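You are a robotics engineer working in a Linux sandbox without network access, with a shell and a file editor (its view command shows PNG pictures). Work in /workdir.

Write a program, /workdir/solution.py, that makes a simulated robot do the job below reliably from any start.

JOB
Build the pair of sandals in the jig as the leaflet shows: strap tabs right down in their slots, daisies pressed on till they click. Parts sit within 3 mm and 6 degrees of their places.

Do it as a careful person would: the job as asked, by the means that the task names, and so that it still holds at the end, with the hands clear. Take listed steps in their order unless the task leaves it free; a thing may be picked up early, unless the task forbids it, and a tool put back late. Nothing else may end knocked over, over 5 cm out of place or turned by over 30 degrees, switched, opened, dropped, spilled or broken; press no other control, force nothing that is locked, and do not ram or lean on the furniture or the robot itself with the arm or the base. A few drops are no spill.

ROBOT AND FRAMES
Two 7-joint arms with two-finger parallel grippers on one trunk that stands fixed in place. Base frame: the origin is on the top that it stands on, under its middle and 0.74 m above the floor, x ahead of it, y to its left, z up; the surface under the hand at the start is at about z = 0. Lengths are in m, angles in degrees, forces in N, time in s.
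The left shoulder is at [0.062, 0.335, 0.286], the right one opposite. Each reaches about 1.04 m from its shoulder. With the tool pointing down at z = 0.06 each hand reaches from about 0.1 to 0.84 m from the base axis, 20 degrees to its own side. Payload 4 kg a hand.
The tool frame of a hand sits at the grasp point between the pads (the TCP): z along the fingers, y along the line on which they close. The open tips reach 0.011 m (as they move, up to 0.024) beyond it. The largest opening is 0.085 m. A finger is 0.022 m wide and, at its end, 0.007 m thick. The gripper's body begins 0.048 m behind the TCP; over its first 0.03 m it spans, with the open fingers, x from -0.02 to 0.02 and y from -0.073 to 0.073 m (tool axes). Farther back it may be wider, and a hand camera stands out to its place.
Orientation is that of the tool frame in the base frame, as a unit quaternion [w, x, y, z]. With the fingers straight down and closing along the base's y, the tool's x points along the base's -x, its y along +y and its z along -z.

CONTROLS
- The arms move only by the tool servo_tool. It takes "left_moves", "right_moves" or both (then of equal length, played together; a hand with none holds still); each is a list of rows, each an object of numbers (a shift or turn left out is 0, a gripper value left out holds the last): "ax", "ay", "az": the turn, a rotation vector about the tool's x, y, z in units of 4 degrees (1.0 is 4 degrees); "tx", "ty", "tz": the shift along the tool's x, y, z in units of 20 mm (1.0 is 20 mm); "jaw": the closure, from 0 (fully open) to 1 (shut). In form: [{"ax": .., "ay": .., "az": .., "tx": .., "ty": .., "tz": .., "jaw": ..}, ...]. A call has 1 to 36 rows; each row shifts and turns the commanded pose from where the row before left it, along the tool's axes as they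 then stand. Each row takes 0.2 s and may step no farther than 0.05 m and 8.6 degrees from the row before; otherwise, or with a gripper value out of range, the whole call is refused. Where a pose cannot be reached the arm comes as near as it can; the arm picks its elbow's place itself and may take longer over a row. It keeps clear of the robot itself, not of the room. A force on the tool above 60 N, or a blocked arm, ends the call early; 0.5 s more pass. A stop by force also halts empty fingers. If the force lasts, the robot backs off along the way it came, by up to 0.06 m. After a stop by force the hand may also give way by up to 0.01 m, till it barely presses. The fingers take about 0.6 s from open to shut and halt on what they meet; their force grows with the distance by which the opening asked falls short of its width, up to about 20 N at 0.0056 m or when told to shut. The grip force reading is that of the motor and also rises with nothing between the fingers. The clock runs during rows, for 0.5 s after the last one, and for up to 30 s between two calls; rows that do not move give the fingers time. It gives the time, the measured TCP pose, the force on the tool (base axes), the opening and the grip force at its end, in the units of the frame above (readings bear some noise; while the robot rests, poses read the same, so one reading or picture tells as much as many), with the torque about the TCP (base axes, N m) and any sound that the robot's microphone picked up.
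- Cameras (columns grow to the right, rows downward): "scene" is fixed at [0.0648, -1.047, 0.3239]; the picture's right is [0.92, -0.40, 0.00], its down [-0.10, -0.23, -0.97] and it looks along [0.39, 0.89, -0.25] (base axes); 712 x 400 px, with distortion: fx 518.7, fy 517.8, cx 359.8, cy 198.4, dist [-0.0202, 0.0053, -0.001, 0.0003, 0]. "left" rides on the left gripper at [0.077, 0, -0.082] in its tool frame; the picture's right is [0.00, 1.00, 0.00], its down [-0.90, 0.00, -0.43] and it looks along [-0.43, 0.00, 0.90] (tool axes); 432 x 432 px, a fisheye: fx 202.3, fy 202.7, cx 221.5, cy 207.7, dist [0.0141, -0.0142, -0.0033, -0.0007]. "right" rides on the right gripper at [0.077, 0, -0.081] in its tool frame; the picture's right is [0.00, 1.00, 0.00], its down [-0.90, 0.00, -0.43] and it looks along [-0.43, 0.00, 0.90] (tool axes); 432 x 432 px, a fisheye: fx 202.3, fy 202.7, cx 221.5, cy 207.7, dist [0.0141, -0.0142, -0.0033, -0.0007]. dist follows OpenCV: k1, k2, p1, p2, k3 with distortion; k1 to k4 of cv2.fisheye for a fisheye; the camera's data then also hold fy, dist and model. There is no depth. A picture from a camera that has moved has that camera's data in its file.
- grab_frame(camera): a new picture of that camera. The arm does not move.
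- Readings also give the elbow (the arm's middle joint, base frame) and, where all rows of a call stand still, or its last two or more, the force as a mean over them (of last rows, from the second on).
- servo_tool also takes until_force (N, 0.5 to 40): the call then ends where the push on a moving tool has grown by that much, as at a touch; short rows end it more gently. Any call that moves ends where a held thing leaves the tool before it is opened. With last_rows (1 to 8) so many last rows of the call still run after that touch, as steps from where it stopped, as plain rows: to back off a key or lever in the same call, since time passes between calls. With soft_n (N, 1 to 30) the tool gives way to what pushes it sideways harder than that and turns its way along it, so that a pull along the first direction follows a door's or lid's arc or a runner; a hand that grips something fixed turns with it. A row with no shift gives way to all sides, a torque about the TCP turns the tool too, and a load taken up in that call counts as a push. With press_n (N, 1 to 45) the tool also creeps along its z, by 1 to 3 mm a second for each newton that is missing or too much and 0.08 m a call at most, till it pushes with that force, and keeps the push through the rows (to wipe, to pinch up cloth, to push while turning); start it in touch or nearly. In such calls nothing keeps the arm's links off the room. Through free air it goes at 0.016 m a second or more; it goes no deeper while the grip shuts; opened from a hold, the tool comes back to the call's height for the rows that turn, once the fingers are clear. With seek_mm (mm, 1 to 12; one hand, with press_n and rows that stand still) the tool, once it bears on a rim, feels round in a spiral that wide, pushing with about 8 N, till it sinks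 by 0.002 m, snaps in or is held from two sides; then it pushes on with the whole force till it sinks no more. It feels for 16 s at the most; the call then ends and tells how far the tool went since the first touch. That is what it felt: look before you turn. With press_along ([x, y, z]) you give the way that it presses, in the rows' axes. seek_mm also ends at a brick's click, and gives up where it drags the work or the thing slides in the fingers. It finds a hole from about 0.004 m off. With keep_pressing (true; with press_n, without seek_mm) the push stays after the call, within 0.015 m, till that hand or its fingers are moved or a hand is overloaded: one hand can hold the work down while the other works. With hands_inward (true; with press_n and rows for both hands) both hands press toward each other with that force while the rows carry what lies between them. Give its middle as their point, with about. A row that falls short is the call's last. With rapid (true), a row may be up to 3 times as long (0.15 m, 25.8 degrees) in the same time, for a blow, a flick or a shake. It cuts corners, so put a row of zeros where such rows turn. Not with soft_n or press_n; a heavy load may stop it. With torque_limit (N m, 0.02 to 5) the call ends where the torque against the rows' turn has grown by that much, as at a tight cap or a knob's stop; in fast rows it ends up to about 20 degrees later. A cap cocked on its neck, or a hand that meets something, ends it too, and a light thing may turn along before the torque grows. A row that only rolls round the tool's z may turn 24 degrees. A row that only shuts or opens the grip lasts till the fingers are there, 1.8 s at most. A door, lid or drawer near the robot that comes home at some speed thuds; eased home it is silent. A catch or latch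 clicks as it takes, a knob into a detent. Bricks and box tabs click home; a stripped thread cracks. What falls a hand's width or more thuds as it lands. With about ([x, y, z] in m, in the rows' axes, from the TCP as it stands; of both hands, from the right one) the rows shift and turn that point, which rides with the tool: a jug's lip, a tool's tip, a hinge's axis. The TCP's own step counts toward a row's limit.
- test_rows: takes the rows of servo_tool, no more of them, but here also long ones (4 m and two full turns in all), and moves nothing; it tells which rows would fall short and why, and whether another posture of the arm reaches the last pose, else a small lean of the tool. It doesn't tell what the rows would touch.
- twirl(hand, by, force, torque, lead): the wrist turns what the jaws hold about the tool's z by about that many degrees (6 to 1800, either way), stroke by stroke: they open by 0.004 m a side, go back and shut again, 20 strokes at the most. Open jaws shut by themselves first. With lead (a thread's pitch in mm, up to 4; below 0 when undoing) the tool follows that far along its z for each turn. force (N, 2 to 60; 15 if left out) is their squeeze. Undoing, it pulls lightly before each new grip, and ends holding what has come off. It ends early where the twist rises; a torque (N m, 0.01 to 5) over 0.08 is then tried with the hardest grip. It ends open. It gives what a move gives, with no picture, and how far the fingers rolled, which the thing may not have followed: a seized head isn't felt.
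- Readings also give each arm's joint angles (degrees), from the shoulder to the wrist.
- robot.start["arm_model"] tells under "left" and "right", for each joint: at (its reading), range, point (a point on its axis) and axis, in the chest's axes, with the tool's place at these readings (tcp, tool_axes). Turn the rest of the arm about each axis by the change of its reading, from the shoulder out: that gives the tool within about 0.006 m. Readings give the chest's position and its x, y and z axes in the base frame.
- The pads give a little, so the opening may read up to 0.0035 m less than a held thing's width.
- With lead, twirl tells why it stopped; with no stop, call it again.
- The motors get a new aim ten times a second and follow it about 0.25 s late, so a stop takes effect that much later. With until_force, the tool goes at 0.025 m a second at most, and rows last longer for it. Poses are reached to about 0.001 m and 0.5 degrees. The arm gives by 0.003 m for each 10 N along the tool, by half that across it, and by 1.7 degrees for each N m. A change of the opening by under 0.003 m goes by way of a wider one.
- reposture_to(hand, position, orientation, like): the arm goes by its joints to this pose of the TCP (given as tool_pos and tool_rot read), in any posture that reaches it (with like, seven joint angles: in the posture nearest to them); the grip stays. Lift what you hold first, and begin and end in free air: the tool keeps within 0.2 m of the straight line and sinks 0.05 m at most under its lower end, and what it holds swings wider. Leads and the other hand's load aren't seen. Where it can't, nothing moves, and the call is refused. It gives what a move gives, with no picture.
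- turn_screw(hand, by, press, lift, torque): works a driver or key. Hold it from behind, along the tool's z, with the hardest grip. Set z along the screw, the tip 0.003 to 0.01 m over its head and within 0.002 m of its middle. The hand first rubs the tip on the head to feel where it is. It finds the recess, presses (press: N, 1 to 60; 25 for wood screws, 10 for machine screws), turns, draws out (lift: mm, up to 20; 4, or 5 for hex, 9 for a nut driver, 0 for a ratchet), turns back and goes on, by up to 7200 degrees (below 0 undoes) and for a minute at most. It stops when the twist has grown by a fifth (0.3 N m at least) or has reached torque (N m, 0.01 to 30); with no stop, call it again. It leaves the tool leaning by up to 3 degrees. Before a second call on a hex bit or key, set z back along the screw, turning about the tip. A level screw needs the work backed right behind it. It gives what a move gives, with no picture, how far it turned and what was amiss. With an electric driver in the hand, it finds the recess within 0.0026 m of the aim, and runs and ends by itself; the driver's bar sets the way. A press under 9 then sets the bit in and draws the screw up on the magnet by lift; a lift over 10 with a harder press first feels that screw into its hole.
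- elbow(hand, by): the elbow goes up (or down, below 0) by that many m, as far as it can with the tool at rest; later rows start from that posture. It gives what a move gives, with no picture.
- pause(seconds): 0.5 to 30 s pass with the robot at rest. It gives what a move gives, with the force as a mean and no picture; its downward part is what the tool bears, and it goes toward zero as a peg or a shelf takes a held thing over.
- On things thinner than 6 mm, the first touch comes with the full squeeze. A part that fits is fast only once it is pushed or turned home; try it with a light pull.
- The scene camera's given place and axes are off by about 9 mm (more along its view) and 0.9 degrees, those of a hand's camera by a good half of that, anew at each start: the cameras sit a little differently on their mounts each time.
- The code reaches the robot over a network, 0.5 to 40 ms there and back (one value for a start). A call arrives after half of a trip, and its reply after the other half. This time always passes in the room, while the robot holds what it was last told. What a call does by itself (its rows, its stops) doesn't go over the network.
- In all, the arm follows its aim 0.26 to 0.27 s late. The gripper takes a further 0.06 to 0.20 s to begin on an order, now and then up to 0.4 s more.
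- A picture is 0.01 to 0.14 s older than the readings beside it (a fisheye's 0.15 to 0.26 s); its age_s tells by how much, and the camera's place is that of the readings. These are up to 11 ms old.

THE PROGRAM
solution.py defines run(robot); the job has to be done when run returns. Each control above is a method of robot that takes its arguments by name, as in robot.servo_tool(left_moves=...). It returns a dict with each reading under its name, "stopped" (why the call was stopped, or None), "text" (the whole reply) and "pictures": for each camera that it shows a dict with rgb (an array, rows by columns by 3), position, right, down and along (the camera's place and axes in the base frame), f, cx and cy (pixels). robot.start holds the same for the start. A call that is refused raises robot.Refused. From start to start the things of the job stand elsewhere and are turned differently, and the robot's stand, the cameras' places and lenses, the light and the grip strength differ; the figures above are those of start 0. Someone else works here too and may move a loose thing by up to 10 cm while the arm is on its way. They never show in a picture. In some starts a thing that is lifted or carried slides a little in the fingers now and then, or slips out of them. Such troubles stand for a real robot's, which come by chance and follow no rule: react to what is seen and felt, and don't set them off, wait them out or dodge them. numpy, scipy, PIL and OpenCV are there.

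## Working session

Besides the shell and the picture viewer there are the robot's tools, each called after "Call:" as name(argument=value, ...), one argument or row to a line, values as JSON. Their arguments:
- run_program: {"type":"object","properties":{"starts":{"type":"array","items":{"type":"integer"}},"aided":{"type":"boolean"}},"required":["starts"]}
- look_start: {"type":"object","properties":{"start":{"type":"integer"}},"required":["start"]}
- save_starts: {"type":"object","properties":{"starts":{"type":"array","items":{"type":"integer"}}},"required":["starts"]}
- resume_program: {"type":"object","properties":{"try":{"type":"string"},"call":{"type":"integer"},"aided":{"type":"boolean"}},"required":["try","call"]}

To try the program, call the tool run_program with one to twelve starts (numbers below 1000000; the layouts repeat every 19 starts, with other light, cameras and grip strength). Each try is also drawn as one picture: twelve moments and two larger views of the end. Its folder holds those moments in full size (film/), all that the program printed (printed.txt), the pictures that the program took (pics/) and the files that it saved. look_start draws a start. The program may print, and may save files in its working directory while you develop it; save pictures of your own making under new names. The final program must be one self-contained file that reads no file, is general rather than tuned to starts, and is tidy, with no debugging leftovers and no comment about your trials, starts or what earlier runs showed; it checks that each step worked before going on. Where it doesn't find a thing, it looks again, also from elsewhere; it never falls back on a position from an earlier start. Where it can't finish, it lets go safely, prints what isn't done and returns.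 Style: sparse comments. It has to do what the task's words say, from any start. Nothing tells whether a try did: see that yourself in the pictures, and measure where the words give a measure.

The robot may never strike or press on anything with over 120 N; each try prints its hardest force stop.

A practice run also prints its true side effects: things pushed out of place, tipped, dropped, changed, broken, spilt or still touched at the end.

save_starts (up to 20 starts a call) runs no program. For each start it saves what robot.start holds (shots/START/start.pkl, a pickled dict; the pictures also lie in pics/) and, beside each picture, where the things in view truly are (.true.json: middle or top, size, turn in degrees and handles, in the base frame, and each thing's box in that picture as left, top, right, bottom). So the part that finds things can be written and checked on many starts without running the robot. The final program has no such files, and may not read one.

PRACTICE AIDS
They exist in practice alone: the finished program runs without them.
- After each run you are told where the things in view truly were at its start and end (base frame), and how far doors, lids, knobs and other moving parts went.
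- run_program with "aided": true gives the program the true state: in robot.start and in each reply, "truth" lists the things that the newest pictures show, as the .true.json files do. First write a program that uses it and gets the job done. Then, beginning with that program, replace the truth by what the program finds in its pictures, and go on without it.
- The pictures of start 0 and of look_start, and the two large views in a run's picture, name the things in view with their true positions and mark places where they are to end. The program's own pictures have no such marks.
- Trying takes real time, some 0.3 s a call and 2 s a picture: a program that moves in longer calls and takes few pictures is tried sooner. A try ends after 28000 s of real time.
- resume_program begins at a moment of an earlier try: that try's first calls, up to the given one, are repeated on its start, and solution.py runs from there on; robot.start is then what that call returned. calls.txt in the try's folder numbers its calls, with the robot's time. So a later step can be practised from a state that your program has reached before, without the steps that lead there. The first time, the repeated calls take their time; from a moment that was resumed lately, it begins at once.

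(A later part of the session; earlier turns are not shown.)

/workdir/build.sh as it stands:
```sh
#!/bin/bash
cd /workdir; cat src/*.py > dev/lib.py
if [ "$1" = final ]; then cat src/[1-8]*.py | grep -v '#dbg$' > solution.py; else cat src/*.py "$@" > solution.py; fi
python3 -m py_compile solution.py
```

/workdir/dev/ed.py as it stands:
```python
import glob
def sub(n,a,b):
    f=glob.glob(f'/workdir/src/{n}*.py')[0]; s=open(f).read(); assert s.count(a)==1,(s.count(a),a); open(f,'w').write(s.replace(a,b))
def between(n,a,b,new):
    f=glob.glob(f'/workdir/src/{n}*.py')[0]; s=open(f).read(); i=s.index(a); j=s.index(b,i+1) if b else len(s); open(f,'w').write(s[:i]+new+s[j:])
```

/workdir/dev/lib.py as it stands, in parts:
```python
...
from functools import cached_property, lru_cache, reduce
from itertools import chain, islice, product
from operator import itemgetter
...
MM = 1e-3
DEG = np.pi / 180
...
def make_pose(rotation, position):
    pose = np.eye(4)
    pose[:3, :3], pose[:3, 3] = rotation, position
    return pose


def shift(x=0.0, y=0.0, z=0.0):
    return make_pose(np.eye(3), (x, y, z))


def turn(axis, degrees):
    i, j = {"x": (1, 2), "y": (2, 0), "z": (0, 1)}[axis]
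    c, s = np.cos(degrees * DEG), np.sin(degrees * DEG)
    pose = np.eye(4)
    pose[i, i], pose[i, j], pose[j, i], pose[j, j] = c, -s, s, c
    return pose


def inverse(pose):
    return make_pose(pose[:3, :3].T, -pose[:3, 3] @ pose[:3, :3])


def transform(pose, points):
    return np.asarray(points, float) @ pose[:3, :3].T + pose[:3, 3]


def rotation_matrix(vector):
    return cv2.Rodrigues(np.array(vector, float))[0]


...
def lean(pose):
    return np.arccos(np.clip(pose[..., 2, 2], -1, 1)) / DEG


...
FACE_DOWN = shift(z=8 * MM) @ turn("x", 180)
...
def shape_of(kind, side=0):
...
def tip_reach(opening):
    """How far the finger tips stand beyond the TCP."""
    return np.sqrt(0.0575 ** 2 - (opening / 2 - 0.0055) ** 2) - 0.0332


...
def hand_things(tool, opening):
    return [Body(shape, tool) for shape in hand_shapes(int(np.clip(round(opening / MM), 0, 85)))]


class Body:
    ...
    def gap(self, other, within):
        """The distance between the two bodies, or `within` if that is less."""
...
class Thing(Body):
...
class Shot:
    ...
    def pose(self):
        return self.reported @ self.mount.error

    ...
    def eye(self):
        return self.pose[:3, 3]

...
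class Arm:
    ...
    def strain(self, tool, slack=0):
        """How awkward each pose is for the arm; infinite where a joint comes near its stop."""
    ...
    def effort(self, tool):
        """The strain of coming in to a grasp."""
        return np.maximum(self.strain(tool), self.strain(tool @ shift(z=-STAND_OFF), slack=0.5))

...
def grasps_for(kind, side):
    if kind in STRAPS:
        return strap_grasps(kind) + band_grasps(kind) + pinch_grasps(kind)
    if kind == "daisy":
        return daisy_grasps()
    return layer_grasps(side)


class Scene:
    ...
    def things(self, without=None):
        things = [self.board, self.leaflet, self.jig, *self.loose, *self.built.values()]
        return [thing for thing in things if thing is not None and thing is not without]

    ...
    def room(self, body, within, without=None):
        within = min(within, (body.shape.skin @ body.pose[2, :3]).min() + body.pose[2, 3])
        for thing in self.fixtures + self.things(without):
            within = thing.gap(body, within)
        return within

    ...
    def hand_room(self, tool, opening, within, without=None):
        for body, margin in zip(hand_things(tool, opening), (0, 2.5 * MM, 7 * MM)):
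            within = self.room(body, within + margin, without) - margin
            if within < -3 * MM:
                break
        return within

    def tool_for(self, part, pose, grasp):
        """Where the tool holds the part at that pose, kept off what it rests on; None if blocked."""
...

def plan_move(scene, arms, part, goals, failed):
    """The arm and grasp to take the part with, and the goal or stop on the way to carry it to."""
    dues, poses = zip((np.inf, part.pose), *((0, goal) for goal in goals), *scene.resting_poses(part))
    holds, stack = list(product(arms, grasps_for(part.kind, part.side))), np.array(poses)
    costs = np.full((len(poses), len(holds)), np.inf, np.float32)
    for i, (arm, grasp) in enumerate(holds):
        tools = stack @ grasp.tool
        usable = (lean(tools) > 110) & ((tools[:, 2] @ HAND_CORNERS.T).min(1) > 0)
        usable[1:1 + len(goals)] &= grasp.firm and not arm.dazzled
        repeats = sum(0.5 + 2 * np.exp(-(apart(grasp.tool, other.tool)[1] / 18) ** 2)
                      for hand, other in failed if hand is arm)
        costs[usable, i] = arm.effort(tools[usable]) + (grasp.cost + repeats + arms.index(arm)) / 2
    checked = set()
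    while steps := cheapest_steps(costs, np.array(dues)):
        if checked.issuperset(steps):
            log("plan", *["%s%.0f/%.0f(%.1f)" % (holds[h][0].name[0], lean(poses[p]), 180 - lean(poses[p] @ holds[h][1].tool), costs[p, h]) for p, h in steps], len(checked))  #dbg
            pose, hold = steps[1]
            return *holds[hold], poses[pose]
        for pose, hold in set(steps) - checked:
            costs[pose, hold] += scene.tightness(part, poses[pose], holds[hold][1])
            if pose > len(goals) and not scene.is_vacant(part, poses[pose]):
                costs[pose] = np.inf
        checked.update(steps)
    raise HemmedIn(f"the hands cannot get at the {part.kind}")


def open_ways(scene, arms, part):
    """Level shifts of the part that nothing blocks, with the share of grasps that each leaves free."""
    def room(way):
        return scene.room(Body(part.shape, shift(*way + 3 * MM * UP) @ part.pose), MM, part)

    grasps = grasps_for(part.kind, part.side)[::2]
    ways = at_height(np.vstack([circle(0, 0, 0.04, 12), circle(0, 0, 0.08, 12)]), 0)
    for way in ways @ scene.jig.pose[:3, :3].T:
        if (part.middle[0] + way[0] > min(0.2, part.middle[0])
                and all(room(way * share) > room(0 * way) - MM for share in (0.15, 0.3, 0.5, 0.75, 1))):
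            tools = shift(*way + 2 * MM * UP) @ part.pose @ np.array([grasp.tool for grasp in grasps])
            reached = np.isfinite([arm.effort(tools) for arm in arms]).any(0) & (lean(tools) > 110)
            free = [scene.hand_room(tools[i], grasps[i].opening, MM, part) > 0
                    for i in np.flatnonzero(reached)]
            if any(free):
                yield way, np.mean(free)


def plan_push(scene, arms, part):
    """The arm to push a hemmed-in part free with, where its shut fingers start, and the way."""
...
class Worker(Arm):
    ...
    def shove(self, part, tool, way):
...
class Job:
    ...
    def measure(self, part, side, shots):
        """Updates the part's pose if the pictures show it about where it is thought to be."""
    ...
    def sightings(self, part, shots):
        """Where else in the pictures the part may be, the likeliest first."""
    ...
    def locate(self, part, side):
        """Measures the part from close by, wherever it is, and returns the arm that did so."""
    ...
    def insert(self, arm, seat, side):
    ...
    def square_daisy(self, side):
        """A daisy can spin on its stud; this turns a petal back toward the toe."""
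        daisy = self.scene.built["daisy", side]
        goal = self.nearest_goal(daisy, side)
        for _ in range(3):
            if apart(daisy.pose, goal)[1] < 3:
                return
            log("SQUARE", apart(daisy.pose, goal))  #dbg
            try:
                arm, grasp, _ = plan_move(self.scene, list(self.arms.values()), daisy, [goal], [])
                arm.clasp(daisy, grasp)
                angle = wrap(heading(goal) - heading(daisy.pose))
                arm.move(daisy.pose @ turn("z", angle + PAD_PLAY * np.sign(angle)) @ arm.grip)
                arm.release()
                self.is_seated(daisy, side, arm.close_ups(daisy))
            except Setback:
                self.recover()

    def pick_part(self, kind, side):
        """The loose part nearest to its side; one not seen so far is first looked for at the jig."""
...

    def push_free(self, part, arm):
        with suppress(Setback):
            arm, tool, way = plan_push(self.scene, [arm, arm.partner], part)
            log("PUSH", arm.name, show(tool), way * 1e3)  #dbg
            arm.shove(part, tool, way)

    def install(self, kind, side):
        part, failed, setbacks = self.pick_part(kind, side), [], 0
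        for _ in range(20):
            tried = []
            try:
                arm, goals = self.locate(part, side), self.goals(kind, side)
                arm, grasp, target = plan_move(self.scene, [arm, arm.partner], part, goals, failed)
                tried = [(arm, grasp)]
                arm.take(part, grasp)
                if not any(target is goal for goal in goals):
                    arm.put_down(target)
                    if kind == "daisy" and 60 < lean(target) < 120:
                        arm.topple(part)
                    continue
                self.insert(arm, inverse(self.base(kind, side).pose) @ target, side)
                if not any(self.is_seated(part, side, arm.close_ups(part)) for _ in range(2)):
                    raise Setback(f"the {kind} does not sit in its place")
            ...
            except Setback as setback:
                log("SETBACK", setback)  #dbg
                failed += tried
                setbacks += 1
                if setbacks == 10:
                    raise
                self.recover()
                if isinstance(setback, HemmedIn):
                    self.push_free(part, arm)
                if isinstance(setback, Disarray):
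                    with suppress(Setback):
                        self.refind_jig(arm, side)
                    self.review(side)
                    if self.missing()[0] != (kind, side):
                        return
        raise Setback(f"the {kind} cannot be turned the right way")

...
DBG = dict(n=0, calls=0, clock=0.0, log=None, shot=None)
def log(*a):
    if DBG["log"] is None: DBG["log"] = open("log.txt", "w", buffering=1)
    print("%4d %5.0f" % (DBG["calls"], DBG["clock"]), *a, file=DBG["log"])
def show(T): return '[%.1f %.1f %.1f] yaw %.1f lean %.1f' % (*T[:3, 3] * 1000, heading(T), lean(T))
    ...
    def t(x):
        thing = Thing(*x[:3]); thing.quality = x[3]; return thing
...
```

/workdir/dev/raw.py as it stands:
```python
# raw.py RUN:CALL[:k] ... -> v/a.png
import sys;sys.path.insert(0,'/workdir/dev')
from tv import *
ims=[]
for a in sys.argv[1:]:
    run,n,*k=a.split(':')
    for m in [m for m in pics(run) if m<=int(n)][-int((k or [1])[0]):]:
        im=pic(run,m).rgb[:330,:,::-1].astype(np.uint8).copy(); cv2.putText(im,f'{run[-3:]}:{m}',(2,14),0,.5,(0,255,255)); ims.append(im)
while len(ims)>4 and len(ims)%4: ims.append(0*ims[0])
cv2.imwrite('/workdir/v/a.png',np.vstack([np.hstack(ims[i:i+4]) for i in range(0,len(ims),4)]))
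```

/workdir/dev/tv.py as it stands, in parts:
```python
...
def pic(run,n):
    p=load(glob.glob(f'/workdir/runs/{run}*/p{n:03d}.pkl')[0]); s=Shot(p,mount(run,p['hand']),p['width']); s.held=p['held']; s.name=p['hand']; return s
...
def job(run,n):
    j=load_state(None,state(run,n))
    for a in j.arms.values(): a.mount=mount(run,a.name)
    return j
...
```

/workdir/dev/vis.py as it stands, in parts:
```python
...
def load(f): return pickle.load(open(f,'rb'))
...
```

```bash
cd /workdir; grep -E "SETBACK|RETRY|SQUARE|UNSEATED|JIG MOVED|PUSH" runs/030_*/log.txt | grep -v start167 | cut -c15-150; grep furniture runs/030_start167/log.txt;  ./E 030_start167 300 430 | grep -E "^ *[0-9]" | cut -c1-140 | head -24; python3 dev/raw.py 030_start167:365:8
```

```text
157/log.txt: 247   362 SETBACK the fingers cannot get round the footbed
165/log.txt: 260   391 SETBACK the footbed slipped out of the fingers
165/log.txt: 371   549 RETRY
165/log.txt: 383   563 RETRY
165/log.txt: 394   574 RETRY
168/log.txt: 255   357 RETRY
  48    86 furniture ['[373.8 -10.6 -0.0] yaw 0.1 lean 0.0', '[645.0 -10.0 0.0] yaw 0.5 lean 0.0', '[747.5 -9.7 0.0] yaw 0.1 lean 0.0']
 305   431 seated rise 1.0 toe strap [377.3 48.0 41.2] yaw 0.4 lean 0.0 q 0.85
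 305   431 ===== toe strap -1
 313   439 locate toe strap [571.4 -276.8 0.8] yaw 38.7 lean 0.8 q 0.64
 313   439 plan r1/15(1.7) r0/15(0.4) 24
 317   447 hover toe strap [570.9 -277.1 0.8] yaw 39.7 lean 0.9 q 0.59
 320   454 width 0.0643 0.0632633431797068 off 0.8 0.7
 322   455 grip [ 0.6  0.   0.1 -0.3 -0.2  0.5] q 0.77
 325   459 SETBACK the toe strap slipped out of the fingers
 332   466 locate toe strap [526.6 -225.4 27.5] yaw 73.2 lean 0.7 q 0.00
 332   466 sightings [('[727.0 -207.6 19.8] yaw 22.2 lean 90.1', '0.81')]
 342   490 locate toe strap [729.1 -205.6 15.0] yaw 24.0 lean 88.2 q 0.76
 342   490 SETBACK the hands cannot get at the toe strap
 348   501 locate toe strap [729.3 -205.7 15.1] yaw 24.3 lean 88.5 q 0.74
 348   501 SETBACK the hands cannot get at the toe strap
 362   537 locate toe strap [729.3 -205.7 14.8] yaw -156.8 lean 87.9 q 0.71
 362   537 SETBACK the hands cannot get at the toe strap
 369   550 locate toe strap [729.4 -205.8 15.0] yaw 24.2 lean 88.8 q 0.75
 369   550 SETBACK the hands cannot get at the toe strap
 383   585 locate toe strap [729.3 -205.2 14.8] yaw 24.1 lean 88.4 q 0.73
 383   585 SETBACK the hands cannot get at the toe strap
 390   598 locate toe strap [728.1 -205.9 17.0] yaw 24.1 lean 88.3 q 0.76
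 390   598 SETBACK the hands cannot get at the toe strap
 405   634 locate toe strap [729.1 -205.6 15.1] yaw 24.4 lean 88.9 q 0.73
 405   634 SETBACK the hands cannot get at the toe strap
```

View /workdir/v/a.png

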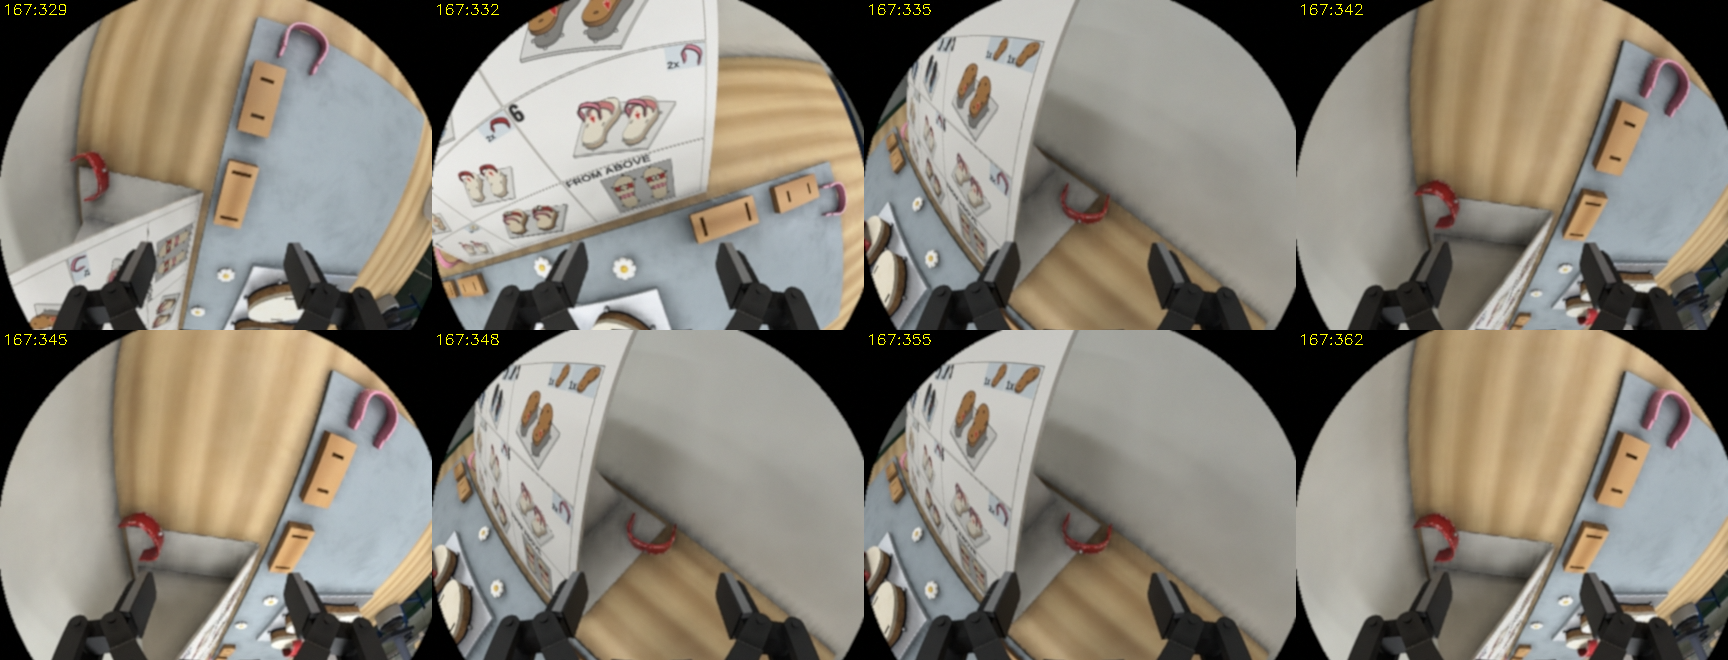

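```bash
cd /workdir && awk '$1>=318 && $1<=329' runs/030_start167/log.txt | cut -c1-260; sed -n '323,326p' runs/030_start167/calls.txt | cut -c1-600; cat dev/case.py
```

```text
 318   450    . right 4 {'until_force': 5} err 2.3 0.3 [ 568.4 -280.2   47.9] F [ 0.2 -1.3  0.4] J [ 31  48  49 108 -70  47 -83] w 81.1 
 319   452    . right 3 {'until_force': 5} err 1.2 0.2 [ 568.3 -277.8   35.6] F [-0.1 -0.7  1.2] J [ 32  50  49 108 -71  47 -82] w 81.1 
 320   454    . right 2  err 1.0 0.0 [ 568.9 -277.7   36.4] F [0.  0.6 0.9] J [ 32  50  49 108 -71  47 -82] w 64.3 
 320   454 width 0.0643 0.0632633431797068 off 0.8 0.7
 321   455    . right 5  err 2.0 0.0 [ 568.4 -276.7   59.8] F [-0.4 -0.1 -0.1] J [ 33  48  51 107 -68  48 -85] w 64.3 
 322   455 grip [ 0.6  0.   0.1 -0.3 -0.2  0.5] q 0.77
 324   458    . right 25  err 215.8 107.6 [ 525.5 -226.9  113.6] F [-0.2 -0.7 -0.3] J [ 35  39  47 106 -54  55 -66] w 0.0 stopped in row 9: the held thing left the tool
 325   459    . right 2  err 1.0 0.5 [ 525.3 -227.3  112.7] F [-0.3  0.4  1.3] J [ 35  39  47 106 -54  55 -66] w 71.9 
 325   459 SETBACK the toe strap slipped out of the fingers
 326   461    . right 6  err 0.8 0.0 [ 519.1 -243.3  179.9] F [ 0.2 -0.4  0.5] J [ 36  32  52 103 -45  62 -72] w 71.9 
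 328   463    . right 7  err 1.7 0.3 [ 530.  -239.5  162. ] F [ 0.  -0.1 -0.3] J [ 41  38  50  94 -31  64 -60] w 84.7 
323 455.4 s test_rows
324 457.6 s servo_tool
325 459.1 s servo_tool
326 460.9 s servo_tool
import sys;sys.path.insert(0,'/workdir/dev')
from tv import *
def case(run,n,kind,side,p,yaw,face=np.eye(4)):
    j=job(run,n); part=j.pick_part(kind,side); shots=[pic(run,v) for v in pics(run) if v<=n][-2:] if 0 else [pic(run,v) for v in [v for v in pics(run) if v<=n][-2:]]
    part.pose=shift(*np.array(p)*MM)@turn('z',yaw)@face
    t=time.time(); print(j.measure(part,shots),'%.0fs'%(time.time()-t))
    return j,part,shots
def tryplan(j,part,side):
    t=time.time()
    try: arm,g,pose=plan_move(j.scene,[j.arms[-1],j.arms[1]],part,j.goals(part.kind,side),[]); print('   ->',show(pose),'%.0fs'%(time.time()-t)); return pose
    except Setback as e: print('   ->',e,'%.0fs'%(time.time()-t))
def trypush(j,part):
    t=time.time()
    try: arm,tool,way=plan_push(j.scene,[j.arms[-1],j.arms[1]],part); print('   push',arm.name,show(tool),way*1e3,'%.0fs'%(time.time()-t)); return way
    except Setback as e: print('   ->',e,'%.0fs'%(time.time()-t))
```

```bash
cd /workdir && sed -i 's/j.measure(part,shots)/j.measure(part,side,shots)/' dev/case.py && cat > /tmp/t2.py <<'E'
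import sys;sys.path.insert(0,'/workdir/dev')
from case import *
j=job('030_start167',342); part=j.pick_part('toe strap',-1); shots=[pic('030_start167',v) for v in (335,342)]
part.pose=j.sightings(part,shots)[0].pose; print(j.measure(part,-1,shots),show(part.pose),part.middle); np.save('/tmp/p167.npy',part.pose)
arm=j.arms[-1]; sc=j.scene
for i,g in enumerate(grasps_for('toe strap',0)):
    tool=part.pose@g.tool
    if lean(tool)<110: continue
    r=sc.hand_room(tool,g.opening,.01,part)
    if r>-0.012:
        who=[(t.kind,k,round(t.gap(b,.01)*1e3)) for t in sc.fixtures+sc.things(part) for k,b in enumerate(hand_things(tool,g.opening)) if t.gap(b,.01)<.008]
        print(i,'w%.0f tilt %.0f dir %.0f effort %.1f room %.1f'%(g.width*1e3,180-lean(tool),np.arctan2(tool[1,2],tool[0,2])/DEG,arm.effort(tool),r*1e3),who)
print(list(open_ways(sc,[arm],part)))
E
python3 /tmp/t2.py | cut -c1-200 | head -60
```

```text
sightings [('[729.0 -205.7 14.9] yaw 24.1 lean 88.0', '0.76')]
locate toe strap [729.0 -205.6 14.8] yaw 24.1 lean 88.1 d [ 0.   0.  -0.1  0.  -0.  -0. ] q 0.76
True [729.0 -205.6 14.8] yaw 24.1 lean 88.1 [ 0.71 -0.22  0.02]
156 w63 tilt 58 dir 28 effort 0.0 room -1.3 [('leaflet', 0, 6), ('leaflet', 2, 6)]
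157 w63 tilt 58 dir 28 effort 0.0 room -1.3 [('leaflet', 0, 4), ('leaflet', 2, 6)]
161 w66 tilt 59 dir 21 effort 0.1 room -3.0 [('leaflet', 0, -1), ('leaflet', 1, 2), ('leaflet', 2, -7)]
162 w66 tilt 59 dir 21 effort inf room -3.8 [('leaflet', 0, -1), ('leaflet', 1, -1), ('leaflet', 2, -7)]
163 w66 tilt 59 dir 21 effort inf room -3.0 [('leaflet', 0, -1), ('leaflet', 1, -1), ('leaflet', 2, -7)]
164 w66 tilt 59 dir 35 effort 0.0 room -5.6 []
165 w66 tilt 59 dir 35 effort 0.0 room -6.2 []
166 w66 tilt 59 dir 35 effort inf room -5.6 []
167 w66 tilt 59 dir 35 effort inf room -6.2 []
170 w63 tilt 43 dir 29 effort inf room -7.3 [('leaflet', 0, 7), ('leaflet', 2, 0)]
171 w63 tilt 43 dir 29 effort inf room -7.3 [('leaflet', 0, 4), ('leaflet', 2, 0)]
176 w66 tilt 45 dir 41 effort 0.0 room -4.3 [('wall', 2, 5)]
177 w66 tilt 45 dir 41 effort 0.0 room -5.7 [('wall', 2, 5)]
178 w66 tilt 45 dir 41 effort inf room -4.3 []
179 w66 tilt 45 dir 41 effort inf room -5.7 []
184 w64 tilt 29 dir 43 effort 0.0 room -7.2 [('wall', 0, 0), ('wall', 1, -5), ('wall', 2, -12), ('leaflet', 2, -3)]
185 w64 tilt 29 dir 43 effort 0.0 room -5.4 [('wall', 0, 2), ('wall', 1, -3), ('wall', 2, -12), ('leaflet', 0, 5), ('leaflet', 2, -3)]
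186 w64 tilt 29 dir 43 effort inf room -7.2 [('wall', 0, 0), ('wall', 1, -5), ('leaflet', 2, 1)]
187 w64 tilt 29 dir 43 effort inf room -5.4 [('wall', 0, 2), ('wall', 1, -3), ('leaflet', 0, 5), ('leaflet', 2, 1)]
192 w63 tilt 13 dir 36 effort 0.0 room -3.3 [('wall', 1, -1), ('wall', 2, -40), ('leaflet', 2, -26)]
194 w63 tilt 13 dir 36 effort inf room -4.2 [('wall', 1, -2), ('leaflet', 2, -26)]
195 w63 tilt 13 dir 36 effort inf room -4.2 [('wall', 1, -2), ('leaflet', 0, 5), ('leaflet', 2, -26)]
208 w64 tilt 3 dir 157 effort 0.9 room -3.4 [('wall', 0, -3), ('wall', 1, -23), ('wall', 2, -57), ('leaflet', 1, 7), ('leaflet', 2, -21)]
210 w64 tilt 3 dir 157 effort 2.3 room -3.4 [('wall', 0, -3), ('wall', 1, -23), ('wall', 2, -26), ('leaflet', 1, 7), ('leaflet', 2, -21)]
212 w64 tilt 3 dir 157 effort 0.9 room -5.7 [('wall', 1, -3), ('wall', 2, -67), ('leaflet', 1, 2), ('leaflet', 2, -21)]
213 w64 tilt 3 dir 157 effort 0.9 room -5.7 [('wall', 1, -3), ('wall', 2, -67), ('leaflet', 0, 6), ('leaflet', 1, 3), ('leaflet', 2, -21)]
220 w64 tilt 17 dir -150 effort inf room -9.5 [('wall', 0, -9), ('wall', 1, -42), ('wall', 2, -98), ('leaflet', 1, -7)]
221 w64 tilt 17 dir -150 effort inf room -5.5 [('wall', 0, -6), ('wall', 1, -41), ('wall', 2, -98), ('leaflet', 0, 5), ('leaflet', 1, -6)]
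222 w64 tilt 17 dir -150 effort inf room -9.5 [('wall', 0, -9), ('wall', 1, -46), ('wall', 2, -98), ('leaflet', 1, -7)]
223 w64 tilt 17 dir -150 effort inf room -5.5 [('wall', 0, -6), ('wall', 1, -46), ('wall', 2, -98), ('leaflet', 0, 5), ('leaflet', 1, -6)]
228 w63 tilt 32 dir -157 effort inf room -8.0 [('wall', 0, -8), ('wall', 1, -57), ('wall', 2, -98), ('leaflet', 0, 7), ('leaflet', 1, -9)]
229 w63 tilt 32 dir -157 effort inf room -4.1 [('wall', 0, -4), ('wall', 1, -57), ('wall', 2, -98), ('leaflet', 0, 4), ('leaflet', 1, -7)]
230 w63 tilt 32 dir -157 effort inf room -8.0 [('wall', 0, -8), ('wall', 1, -75), ('wall', 2, -98), ('leaflet', 0, 7), ('leaflet', 1, -9)]
231 w63 tilt 32 dir -157 effort inf room -4.1 [('wall', 0, -4), ('wall', 1, -75), ('wall', 2, -98), ('leaflet', 0, 4), ('leaflet', 1, -7)]
233 w64 tilt 32 dir -146 effort inf room -9.9 [('wall', 0, -10), ('wall', 1, -56), ('wall', 2, -98), ('leaflet', 0, 5), ('leaflet', 1, -14)]
235 w64 tilt 32 dir -146 effort inf room -9.9 [('wall', 0, -10), ('wall', 1, -65), ('wall', 2, -98), ('leaflet', 0, 5), ('leaflet', 1, -13)]
241 w63 tilt 47 dir -156 effort inf room -7.9 [('wall', 0, -8), ('wall', 1, -75), ('wall', 2, -98), ('leaflet', 0, 4), ('leaflet', 1, -9)]
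243 w63 tilt 47 dir -156 effort inf room -7.9 [('wall', 0, -8), ('wall', 1, -77), ('wall', 2, -98), ('leaflet', 0, 4), ('leaflet', 1, -9)]
244 w66 tilt 48 dir -144 effort inf room -11.1 [('wall', 0, -11), ('wall', 1, -68), ('wall', 2, -98), ('leaflet', 0, 0), ('leaflet', 1, -19)]
245 w66 tilt 48 dir -144 effort inf room -6.7 [('wall', 0, -7), ('wall', 1, -68), ('wall', 2, -98), ('leaflet', 0, -1), ('leaflet', 1, -19)]
246 w66 tilt 48 dir -144 effort inf room -11.1 [('wall', 0, -11), ('wall', 1, -71), ('wall', 2, -98), ('leaflet', 0, -1), ('leaflet', 1, -19)]
247 w66 tilt 48 dir -144 effort inf room -6.7 [('wall', 0, -7), ('wall', 1, -71), ('wall', 2, -98), ('leaflet', 0, -1), ('leaflet', 1, -19)]
249 w66 tilt 49 dir -167 effort inf room -9.5 [('wall', 0, -9), ('wall', 1, -78), ('wall', 2, -98), ('leaflet', 1, -1)]
251 w66 tilt 49 dir -167 effort inf room -9.5 [('wall', 0, -9), ('wall', 1, -78), ('wall', 2, -98), ('leaflet', 1, -1)]
253 w63 tilt 62 dir -155 effort inf room -9.7 [('wall', 0, -10), ('wall', 1, -74), ('wall', 2, -98), ('leaflet', 0, 4), ('leaflet', 1, -10)]
255 w63 tilt 62 dir -155 effort inf room -9.7 [('wall', 0, -10), ('wall', 1, -74), ('wall', 2, -98), ('leaflet', 0, 4), ('leaflet', 1, -10)]
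257 w66 tilt 62 dir -148 effort inf room -9.5 [('wall', 0, -10), ('wall', 1, -67), ('wall', 2, -98), ('leaflet', 0, -1), ('leaflet', 1, -15)]
259 w66 tilt 62 dir -148 effort inf room -9.5 [('wall', 0, -10), ('wall', 1, -68), ('wall', 2, -98), ('leaflet', 0, -1), ('leaflet', 1, -15)]
261 w66 tilt 63 dir -162 effort inf room -9.8 [('wall', 0, -10), ('wall', 1, -75), ('wall', 2, -98), ('leaflet', 1, -4)]
263 w66 tilt 63 dir -162 effort inf room -9.4 [('wall', 0, -9), ('wall', 1, -75), ('wall', 2, -98), ('leaflet', 1, -4)]
410 w4 tilt 27 dir -160 effort inf room -7.9 [('wall', 0, -8), ('wall', 1, -71), ('wall', 2, -98)]
411 w4 tilt 27 dir -160 effort inf room -7.9 [('wall', 0, -8), ('wall', 1, -90), ('wall', 2, -98)]
420 w4 tilt 3 dir 157 effort 0.4 room -11.1 [('wall', 1, -5), ('wall', 2, -33), ('leaflet', 1, -9), ('leaflet', 2, -38)]
421 w4 tilt 3 dir 157 effort 1.7 room -11.1 [('wall', 1, -5), ('wall', 2, -8), ('leaflet', 1, -9), ('leaflet', 2, -38)]
440 w4 tilt 3 dir 157 effort 0.8 room -6.3 [('wall', 1, -4), ('wall', 2, -68), ('leaflet', 2, -9)]
444 w4 tilt 3 dir 157 effort 0.3 room -8.1 [('wall', 1, -6), ('wall', 2, -1), ('leaflet', 1, 6), ('leaflet', 2, -42)]
445 w4 tilt 3 dir 157 effort 0.5 room -8.1 [('wall', 1, -6), ('wall', 2, -1), ('leaflet', 1, 6), ('leaflet', 2, -42)]
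```

```bash
cd /workdir && python3 - <<'E'
import sys; sys.path.insert(0,'dev')
from ed import *
sub('50','''def plan_move(scene, arms, part, goals, failed):''','''def plan_move(scene, arms, part, goals, failed=(), extra=()):''')
sub('50','''    holds, stack = list(product(arms, grasps_for(part.kind, part.side))), np.array(poses)
''','''    holds, stack = list(product(arms, [*grasps_for(part.kind, part.side), *extra])), np.array(poses)
''')
sub('50','''def open_ways(scene, arms, part):''','''def skewed_grasps(scene, arms, part):
    """Grasps a little off the usual ones that just fit in where the part lies."""
    def reached(tool):
        return lean(tool) > 110 and any(np.isfinite(arm.effort(tool)) for arm in arms)

    grasps = grasps_for(part.kind, part.side)
    grasps = [grasp for grasp in grasps if lean(part.pose @ grasp.tool) > 100]
    random = np.random.default_rng(0)
    for most in np.linspace(6, 25, 6000):
        grasp = grasps[random.integers(len(grasps))]
        pads = shift(z=tip_reach(grasp.width) - 5 * MM)
        skew = make_pose(rotation_matrix(random.uniform(-most, most, 3) * DEG), 0)
        tool = grasp.tool @ pads @ skew @ inverse(pads)
        grasp = grasp._replace(tool=tool, cost=grasp.cost + most / 2, firm=False)
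        if reached(part.pose @ tool) and scene.tool_for(part, part.pose, grasp) is not None:
            if all(part.gap(body, 2 * MM) > MM for body in hand_things(part.pose @ tool, grasp.opening)):
                yield grasp


def open_ways(scene, arms, part):''')
E
./build.sh; cat > dev/mc3.py <<'E'
import sys;sys.path.insert(0,'/workdir/dev')
from case import *
run=sys.argv[2]; j=job(run,0); sc=j.scene; arms=[j.arms[-1],j.arms[1]]; rng=np.random.default_rng(int(sys.argv[1])); sc.loose=[]
wall=sc.fixtures[-1].pose[0,3]; ly=sc.leaflet.pose[1,3]
def standard(part):
    return sum(1 for g in grasps_for(part.kind,0) if lean(part.pose@g.tool)>110 and any(np.isfinite(a.effort(part.pose@g.tool)) for a in arms) and sc.tool_for(part,part.pose,g) is not None)
n=0
while n<int(sys.argv[3]):
    kind=['toe strap','instep strap','daisy'][rng.integers(3)]; sh=shape_of(kind)
    att=[np.eye(4),turn('y',90),turn('y',-90),turn('y',180)][rng.integers(4)] if kind!='daisy' else [np.eye(4),FACE_DOWN][rng.integers(2)]
    P=turn('z',rng.uniform(0,360))@att@shift(*-sh.middle); P=shift(z=-transform(P,sh.skin)[:,2].min())@P
    dx,dy=rng.uniform(0.015,0.2),rng.choice([-1,1])*rng.uniform(.17,.36)
    part=Thing(kind,shift(wall-dx,ly+dy)@P)
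    if sc.room(part,.01)<-1e-4: part.pose=shift(z=.0021)@part.pose
    if sc.room(part,.01)<-1e-4: continue
    if n==0 and sys.argv[1]=='0': part=Thing('toe strap',np.load('/tmp/p167.npy'))
    n+=1; sc.loose=[part]; s=standard(part)
    if s: sc.loose=[]; continue
    t=time.time(); sk=list(islice(skewed_grasps(sc,arms,part),12)); t1=time.time()
    try: plan_push(sc,arms,part); push=True
    except Setback: push=False
    print(n,part.kind,'lean %.0f wall %.0f side %.0f'%(lean(part.pose),dx*1e3,(abs(dy)-.21)*1e3),'skewed',len(sk),['%.0f'%g.cost for g in sk[:3]],'%.0fs'%(t1-t),'push',push,'%.0fs'%(time.time()-t1),flush=True); sc.loose=[]
E
(timeout 550 python3 dev/mc3.py 0 030_start167 60 > /tmp/a.txt 2>&1 & timeout 550 python3 dev/mc3.py 1 030_start169 60 > /tmp/b.txt 2>&1; wait); cat /tmp/a.txt /tmp/b.txt
```

```text
1 toe strap lean 88 wall 23 side 115 skewed 4 ['13', '13', '14'] 4s push False 2s
10 daisy lean 180 wall 52 side -23 skewed 12 ['9', '7', '9'] 2s push False 4s
27 daisy lean 0 wall 172 side -12 skewed 0 [] 5s push False 4s
28 daisy lean 0 wall 23 side 39 skewed 11 ['8', '9', '8'] 4s push True 2s
29 daisy lean 180 wall 83 side -25 skewed 7 ['9', '10', '11'] 10s push True 5s
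54 instep strap lean 90 wall 90 side -40 skewed 0 [] 7s push False 1s
1 instep strap lean 90 wall 42 side 19 skewed 1 ['14'] 4s push False 2s
13 daisy lean 0 wall 16 side 83 skewed 12 ['9', '11', '11'] 2s push True 2s
17 toe strap lean 0 wall 54 side -28 skewed 0 [] 8s push False 2s
24 toe strap lean 180 wall 39 side 31 skewed 12 ['8', '8', '9'] 1s push True 2s
37 instep strap lean 90 wall 54 side -37 skewed 0 [] 5s push False 0s
45 instep strap lean 0 wall 109 side -13 skewed 12 ['12', '13', '12'] 7s push False 7s
46 daisy lean 180 wall 40 side -7 skewed 9 ['11', '12', '12'] 8s push False 4s
49 daisy lean 180 wall 82 side -22 skewed 0 [] 10s push False 7s
50 daisy lean 180 wall 64 side -21 skewed 12 ['9', '9', '10'] 7s push False 6s
51 toe strap lean 180 wall 127 side -34 skewed 0 [] 5s push False 1s
52 toe strap lean 90 wall 44 side -36 skewed 0 [] 7s push False 1s
54 daisy lean 180 wall 19 side -28 skewed 0 [] 6s push False 2s
57 daisy lean 180 wall 130 side -18 skewed 1 ['10'] 12s push False 9s
60 toe strap lean 90 wall 45 side -28 skewed 0 [] 8s push False 1s
```

```bash
cd /workdir && python3 - <<'E'
import sys; sys.path.insert(0,'dev')
from ed import *
between('50','''def skewed_grasps(scene, arms, part):''','''def open_ways(scene, arms, part):''','''def skewed_grasps(scene, arms, part):
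    """Grasps a little off the usual ones that just fit in where the part lies."""
    def reached(grasp, slack):
        tool = part.pose @ grasp.tool
        return any(np.isfinite(arm.strain(tool, slack)) for arm in arms)

    def fits(grasp):
        hand = hand_things(part.pose @ grasp.tool, grasp.opening)
        return (scene.tool_for(part, part.pose, grasp) is not None
                and all(part.gap(body, 2 * MM) > MM for body in hand))

    usual = [grasp for grasp in grasps_for(part.kind, part.side) if reached(grasp, 2)]
    random = np.random.default_rng(0)
    for most, grasp in zip(np.linspace(6, 20, 8000), cycle(usual)):
        angles, pads = random.uniform(-most, most, 3), shift(z=tip_reach(grasp.width) - 5 * MM)
        tool = grasp.tool @ pads @ make_pose(rotation_matrix(angles * DEG), 0) @ inverse(pads)
        skewed = grasp._replace(tool=tool, cost=grasp.cost + np.linalg.norm(angles) / 2, firm=False)
        if reached(skewed, 0) and fits(skewed):
            yield skewed


''')
sub('10','from itertools import chain, islice, product','from itertools import chain, cycle, islice, product')
sub('70','daisy, [goal], [])','daisy, [goal])')
between('70','''    def push_free(self, part, arm):''','''    def install(self''','''    def get_at(self, part, arms):
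        """Pushes a hemmed-in part free; failing that, returns more grasps to try."""
        try:
            arm, tool, way = plan_push(self.scene, arms, part)
            log("PUSH", arm.name, show(tool), way * 1e3)  #dbg
            arm.shove(part, tool, way)
            return []
        except Setback:
            return list(islice(skewed_grasps(self.scene, arms, part), 20))

''')
between('70','''    def install(self''','''                tried = [(arm, grasp)]''','''    def install(self, kind, side):
        part, failed, extra, setbacks = self.pick_part(kind, side), [], [], 0
        for _ in range(20):
            tried = []
            try:
                arm, goals = self.locate(part, side), self.goals(kind, side)
                arms = [arm, arm.partner]
                arm, grasp, target = plan_move(self.scene, arms, part, goals, failed, extra)
''')
sub('70','self.push_free(part, arm)','extra = self.get_at(part, arms)')
E
./build.sh; cat dev/resume.py; ls runs/030_start167/s*.pkl | tail -2; cat > /tmp/x.py <<'E'
_b=Job.build
def build(self):
    self.install("toe strap",-1)
Job.build=build
E
python3 dev/mc3.py 0 030_start167 1
```

```text
# python3 dev/resume.py RUN CALL [extra.py] : build solution.py that goes on from a saved state
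import sys,glob,pickle,subprocess,numpy as np
S=pickle.load(open(glob.glob(f'/workdir/runs/{sys.argv[1]}*/s{int(sys.argv[2]):03d}.pkl')[0],'rb'))
np.set_printoptions(precision=12,threshold=10000)
code='\nfrom numpy import array, float32\nSTATE = %r\nJob0 = Job\ndef _init(self, robot): vars(self).update(vars(load_state(robot, STATE)))\nJob.__init__ = _init\nJob.prepare = lambda self: None\n'%S
if len(sys.argv)>3: code+=open(sys.argv[3]).read()
open('/tmp/resume.py','w').write(code); subprocess.run(['/workdir/build.sh','/tmp/resume.py'])
runs/030_start167/s269.pkl
runs/030_start167/s305.pkl
1 toe strap lean 88 wall 23 side 115 skewed 8 ['12', '13', '8'] 11s push False 2s
```

```bash
cd /workdir && python3 - <<'E'
import numpy as np
P=np.load('/tmp/p167.npy')
open('/tmp/x.py','w').write('''
def build(self):
    part = self.pick_part("toe strap", -1); part.pose = np.array(%r); DBG["calls"] = 344
    self.install("toe strap",-1)
Job.build=build
'''%P.tolist())
E
python3 dev/resume.py 030_start167 305 /tmp/x.py
```

```text
(no output)
```

Call:
resume_program(
  try="030_start167",
  call=341,
)

```text
start 167: the program ran to its end; ended at 688 s after 113 calls; force stops 0; side effects: none; picture: runs/031_start167/film.png
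truly, at the start (base frame, m): sandal jig middle [0.336, -0.01, 0.019], turned -90.0 degrees; left rubber sole middle [0.344, 0.279, 0.023], turned -90.0 degrees; left cork platform middle [0.344, 0.174, 0.017], turned -90.0 degrees; left footbed middle [0.376, 0.48, 0.011], turned 22.0 degrees; toe strap middle [0.509, 0.33, 0.037], turned -90.0 degrees; instep strap middle [0.58, 0.238, 0.031], turned 18.0 degrees; right rubber sole middle [0.344, -0.194, 0.023], turned -90.0 degrees; right cork platform middle [0.322, -0.476, 0.016], turned 150.0 degrees; right footbed middle [0.344, -0.299, 0.014], turned -90.0 degrees; toe strap middle [0.571, -0.276, 0.026], turned -51.0 degrees; instep strap middle [0.476, -0.433, 0.019], turned -8.0 degrees; daisy middle [0.514, 0.02, 0.014], turned 35.0 degrees; daisy middle [0.486, -0.093, 0.014], turned -146.0 degrees; sandal leaflet middle [0.644, -0.01, 0.133], turned -90.0 degrees; sandal board middle [0.374, -0.01, 0.013], turned -90.0 degrees
truly, at the end (base frame, m): sandal jig middle [0.336, -0.01, 0.019], turned -90.0 degrees; left rubber sole middle [0.339, 0.046, 0.035], turned -90.0 degrees; left cork platform middle [0.338, 0.047, 0.037], turned -90.0 degrees; left footbed middle [0.338, 0.047, 0.05], turned -90.0 degrees; toe strap middle [0.378, 0.048, 0.066], turned -90.0 degrees; instep strap middle [0.58, 0.238, 0.031], turned 18.0 degrees; right rubber sole middle [0.34, -0.065, 0.035], turned -89.0 degrees; right cork platform middle [0.34, -0.066, 0.037], turned -89.0 degrees; right footbed middle [0.34, -0.066, 0.05], turned -89.0 degrees; toe strap middle [0.381, -0.066, 0.066], turned 90.0 degrees; instep strap middle [0.476, -0.433, 0.019], turned -8.0 degrees; daisy middle [0.514, 0.02,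 0.014], turned 35.0 degrees; daisy middle [0.486, -0.093, 0.014], turned -146.0 degrees
Both sandals are built.
```

```bash
cd /workdir; ./E 031_start167 | cut -c1-120 | head -32; echo; ./E 030_start165 355 410; ./E 030_start168 244 268
```

```text
 350   497 locate toe strap [729.1 -205.8 14.2] yaw -157.0 lean 87.2 q 0.77
 350   497 SETBACK the hands cannot get at the toe strap
 364   542 locate toe strap [729.1 -205.6 15.0] yaw -156.3 lean 88.4 q 0.73
 364   542 plan r88/35(6.8) r0/69(6.4) r0/0(0.0) r0/0(0.0) 256
 368   548 hover toe strap [728.9 -206.2 15.0] yaw -157.1 lean 88.3 q 0.75
 371   554 width 0.0066 0.004 off 0.7 0.6
 373   556 grip [-0.5 -0.2 -1.8  1.4  0.8 -0.1] q 0.30
 373   556 SETBACK the toe strap sits oddly in the fingers
 377   565 grip [-1.6 -0.5 -2.7  1.6 -1.3 -0.1] q 0.41
 388   582 locate toe strap [375.3 -390.5 9.3] yaw -39.8 lean 0.1 q 0.00
 388   582 sightings [('[328.9 -275.1 24.4] yaw 135.1 lean 90.5', '0.60')]
 394   591 locate toe strap [329.0 -274.4 23.8] yaw 136.0 lean 90.5 q 0.76
 394   591 plan r90/30(0.6) r0/60(1.9) r0/0(0.3) r0/0(0.3) 22
 398   596 hover toe strap [329.7 -275.2 23.8] yaw 136.1 lean 90.4 q 0.72
 401   603 width 0.0642 0.0632633431797068 off -0.5 0.4
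 403   604 grip [-0.4  0.   0.6  0.   0.6 -0.1] q 0.87
 406   611 grip [ 0.  -0.1  0.2 -0.1 -0.1  0.3] q 0.72
 420   640 locate toe strap [415.0 -290.2 10.3] yaw -119.2 lean 1.1 q 0.81
 420   640 plan r1/1(0.3) r0/0(0.3) 2
 424   646 hover toe strap [414.8 -289.9 10.3] yaw -118.7 lean 1.2 q 0.77
 427   652 width 0.0642 0.0632633431797068 off 1.8 0.0
 429   654 grip [-0.3  0.1  0.  -0.4 -0.8  0.2] q 0.79
 432   657 grip [ 0.1  0.   0.4 -0.1  0.8  0.3] q 0.70
 432   657 base footbed [340.6 -66.0 45.3] yaw 0.6 lean 0.0 q 0.76
 436   660 grip [-0.1  0.2  0.2 -0.5  0.2 -0.2] q 0.71
 438   664    at [ 0.7 -0.3  0.8 -0.1 -0.2 -0. ] [-0.9 -0.2  4.7]
 439   665    at [ 1.  -0.   0.6 -0.2 -0.5  0.1] [-3.  -1.2 12.9]
 448   673 seated rise 0.6 toe strap [381.2 -66.2 40.8] yaw -179.5 lean 0.0 q 0.85

 357   531 width 0.0643 0.0632633431797068 off 0.3 0.1
 359   533 grip [ 0.4  0.7 -0.8 -0.8 -0.1 -0.6] q 0.82
 362   537 grip [ 2.1 -0.2 -3.   0.4  3.5  0.3] q 0.86
 362   537 base footbed [350.2 -147.5 45.2] yaw 88.4 lean 0.0 q 0.84
 366   540 grip [ 0.1 -0.1 -0.1  0.4 -0.   0.1] q 0.80
 368   544    at [-0.3  0.4  2.4 -0.2  0.1  0.1] [-0.7 -0.6  5.2]
 369   545    at [-0.2  0.5  2.2 -0.3  0.1 -0. ] [-2.8 -1.7 13.3]
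 370   547    at [-0.7 -0.3  2.3 -0.3  0.   0.1] [0.5 1.1 1.1]
 371   549 RETRY
 374   551 grip [ 1.7 -0.  -0.5  0.   4.4  0.2] q 0.86
 374   551 base footbed [349.8 -147.7 45.2] yaw 88.7 lean 0.0 q 0.87
 378   553 grip [ 0.  0. -0.  0. -0.  0.] q 0.79
 380   557    at [-0.  -0.3  2.3 -0.2  0.  -0.1] [ 0.3 -1.   3.6]
 381   559    at [-0.  -0.1  2.2 -0.2  0.  -0.1] [-1.8 -0.7 15.1]
 382   560    at [-1.5  0.1  3.2 -0.1  0.4 -0.1] [ 0.3 -0.1 -0.3]
 383   563 RETRY
 386   564 grip [ 1.2  0.  -0.4 -0.1  3.5 -0.1] q 0.86
 386   564 base footbed [348.9 -146.7 45.2] yaw 89.1 lean 0.0 q 0.87
 390   567 grip [ 0.2  0.  -0.1 -0.1  0.1  0.1] q 0.76
 392   571    at [ 0.9  0.4 14.5  0.   0.1  0. ] [-1.1  0.2  3.8]
 392   571    at [ 0.9  0.4 14.5  0.   0.1  0. ] [-1.1  0.2  3.8]
 393   572    at [ 1.   0.8 14.5  0.1 -0.2  0.1] [0.2 0.3 1.6]
 394   574 RETRY
 397   575 grip [-0.1 -0.   0.   0.1 -0.1 -0.1] q 0.84
 397   575 base footbed [349.1 -146.3 45.2] yaw 89.2 lean 0.0 q 0.90
 401   578 grip [-0.  -0.  -0.   0.2 -0.  -0.1] q 0.77
 403   582    at [ 0.2  0.1  2.3 -0.1  0.2  0.2] [-0.1 -2.3  3.2]
 404   584    at [ 0.3  0.1  2.2 -0.2  0.2  0.1] [-2.2 -2.5 13.9]
 245   346 grip [ 0.1  0.2  0.1 -0.3 -0.3  0.2] q 0.88
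 248   349 grip [-0.1  0.  -0.1 -0.   0.1 -0. ] q 0.78
 248   349 base cork [341.9 -217.5 29.2] yaw 0.4 lean 0.0 q 0.84
 252   353 grip [ 0.   0.   0.  -0.1 -0.   0. ] q 0.85
 254   356    at [-0.3  0.3  3.3  0.   0.1  0.1] [-1.1  1.5  2.7]
 254   356    at [-0.3  0.3  3.3  0.   0.1  0.1] [-1.1  1.5  2.7]
 254   356    at [-0.3  0.3  3.3  0.   0.1  0.1] [-1.1  1.5  2.7]
 255   357 RETRY
 258   359 grip [ 0.1 -0.  -0.   0.1  0.   0.1] q 0.73
 258   359 base cork [341.2 -217.1 29.2] yaw 0.2 lean 0.0 q 0.89
 262   362 grip [ 0.   0.   0.  -0.2 -0.1  0. ] q 0.84
 264   365    at [-0.5  0.5  0.8  0.3 -0.  -0.2] [-2.7  1.4  3. ]
 265   367    at [-0.4  0.3  0.2 -0.  -0.3 -0.1] [-5.4  1.5 12.4]
```

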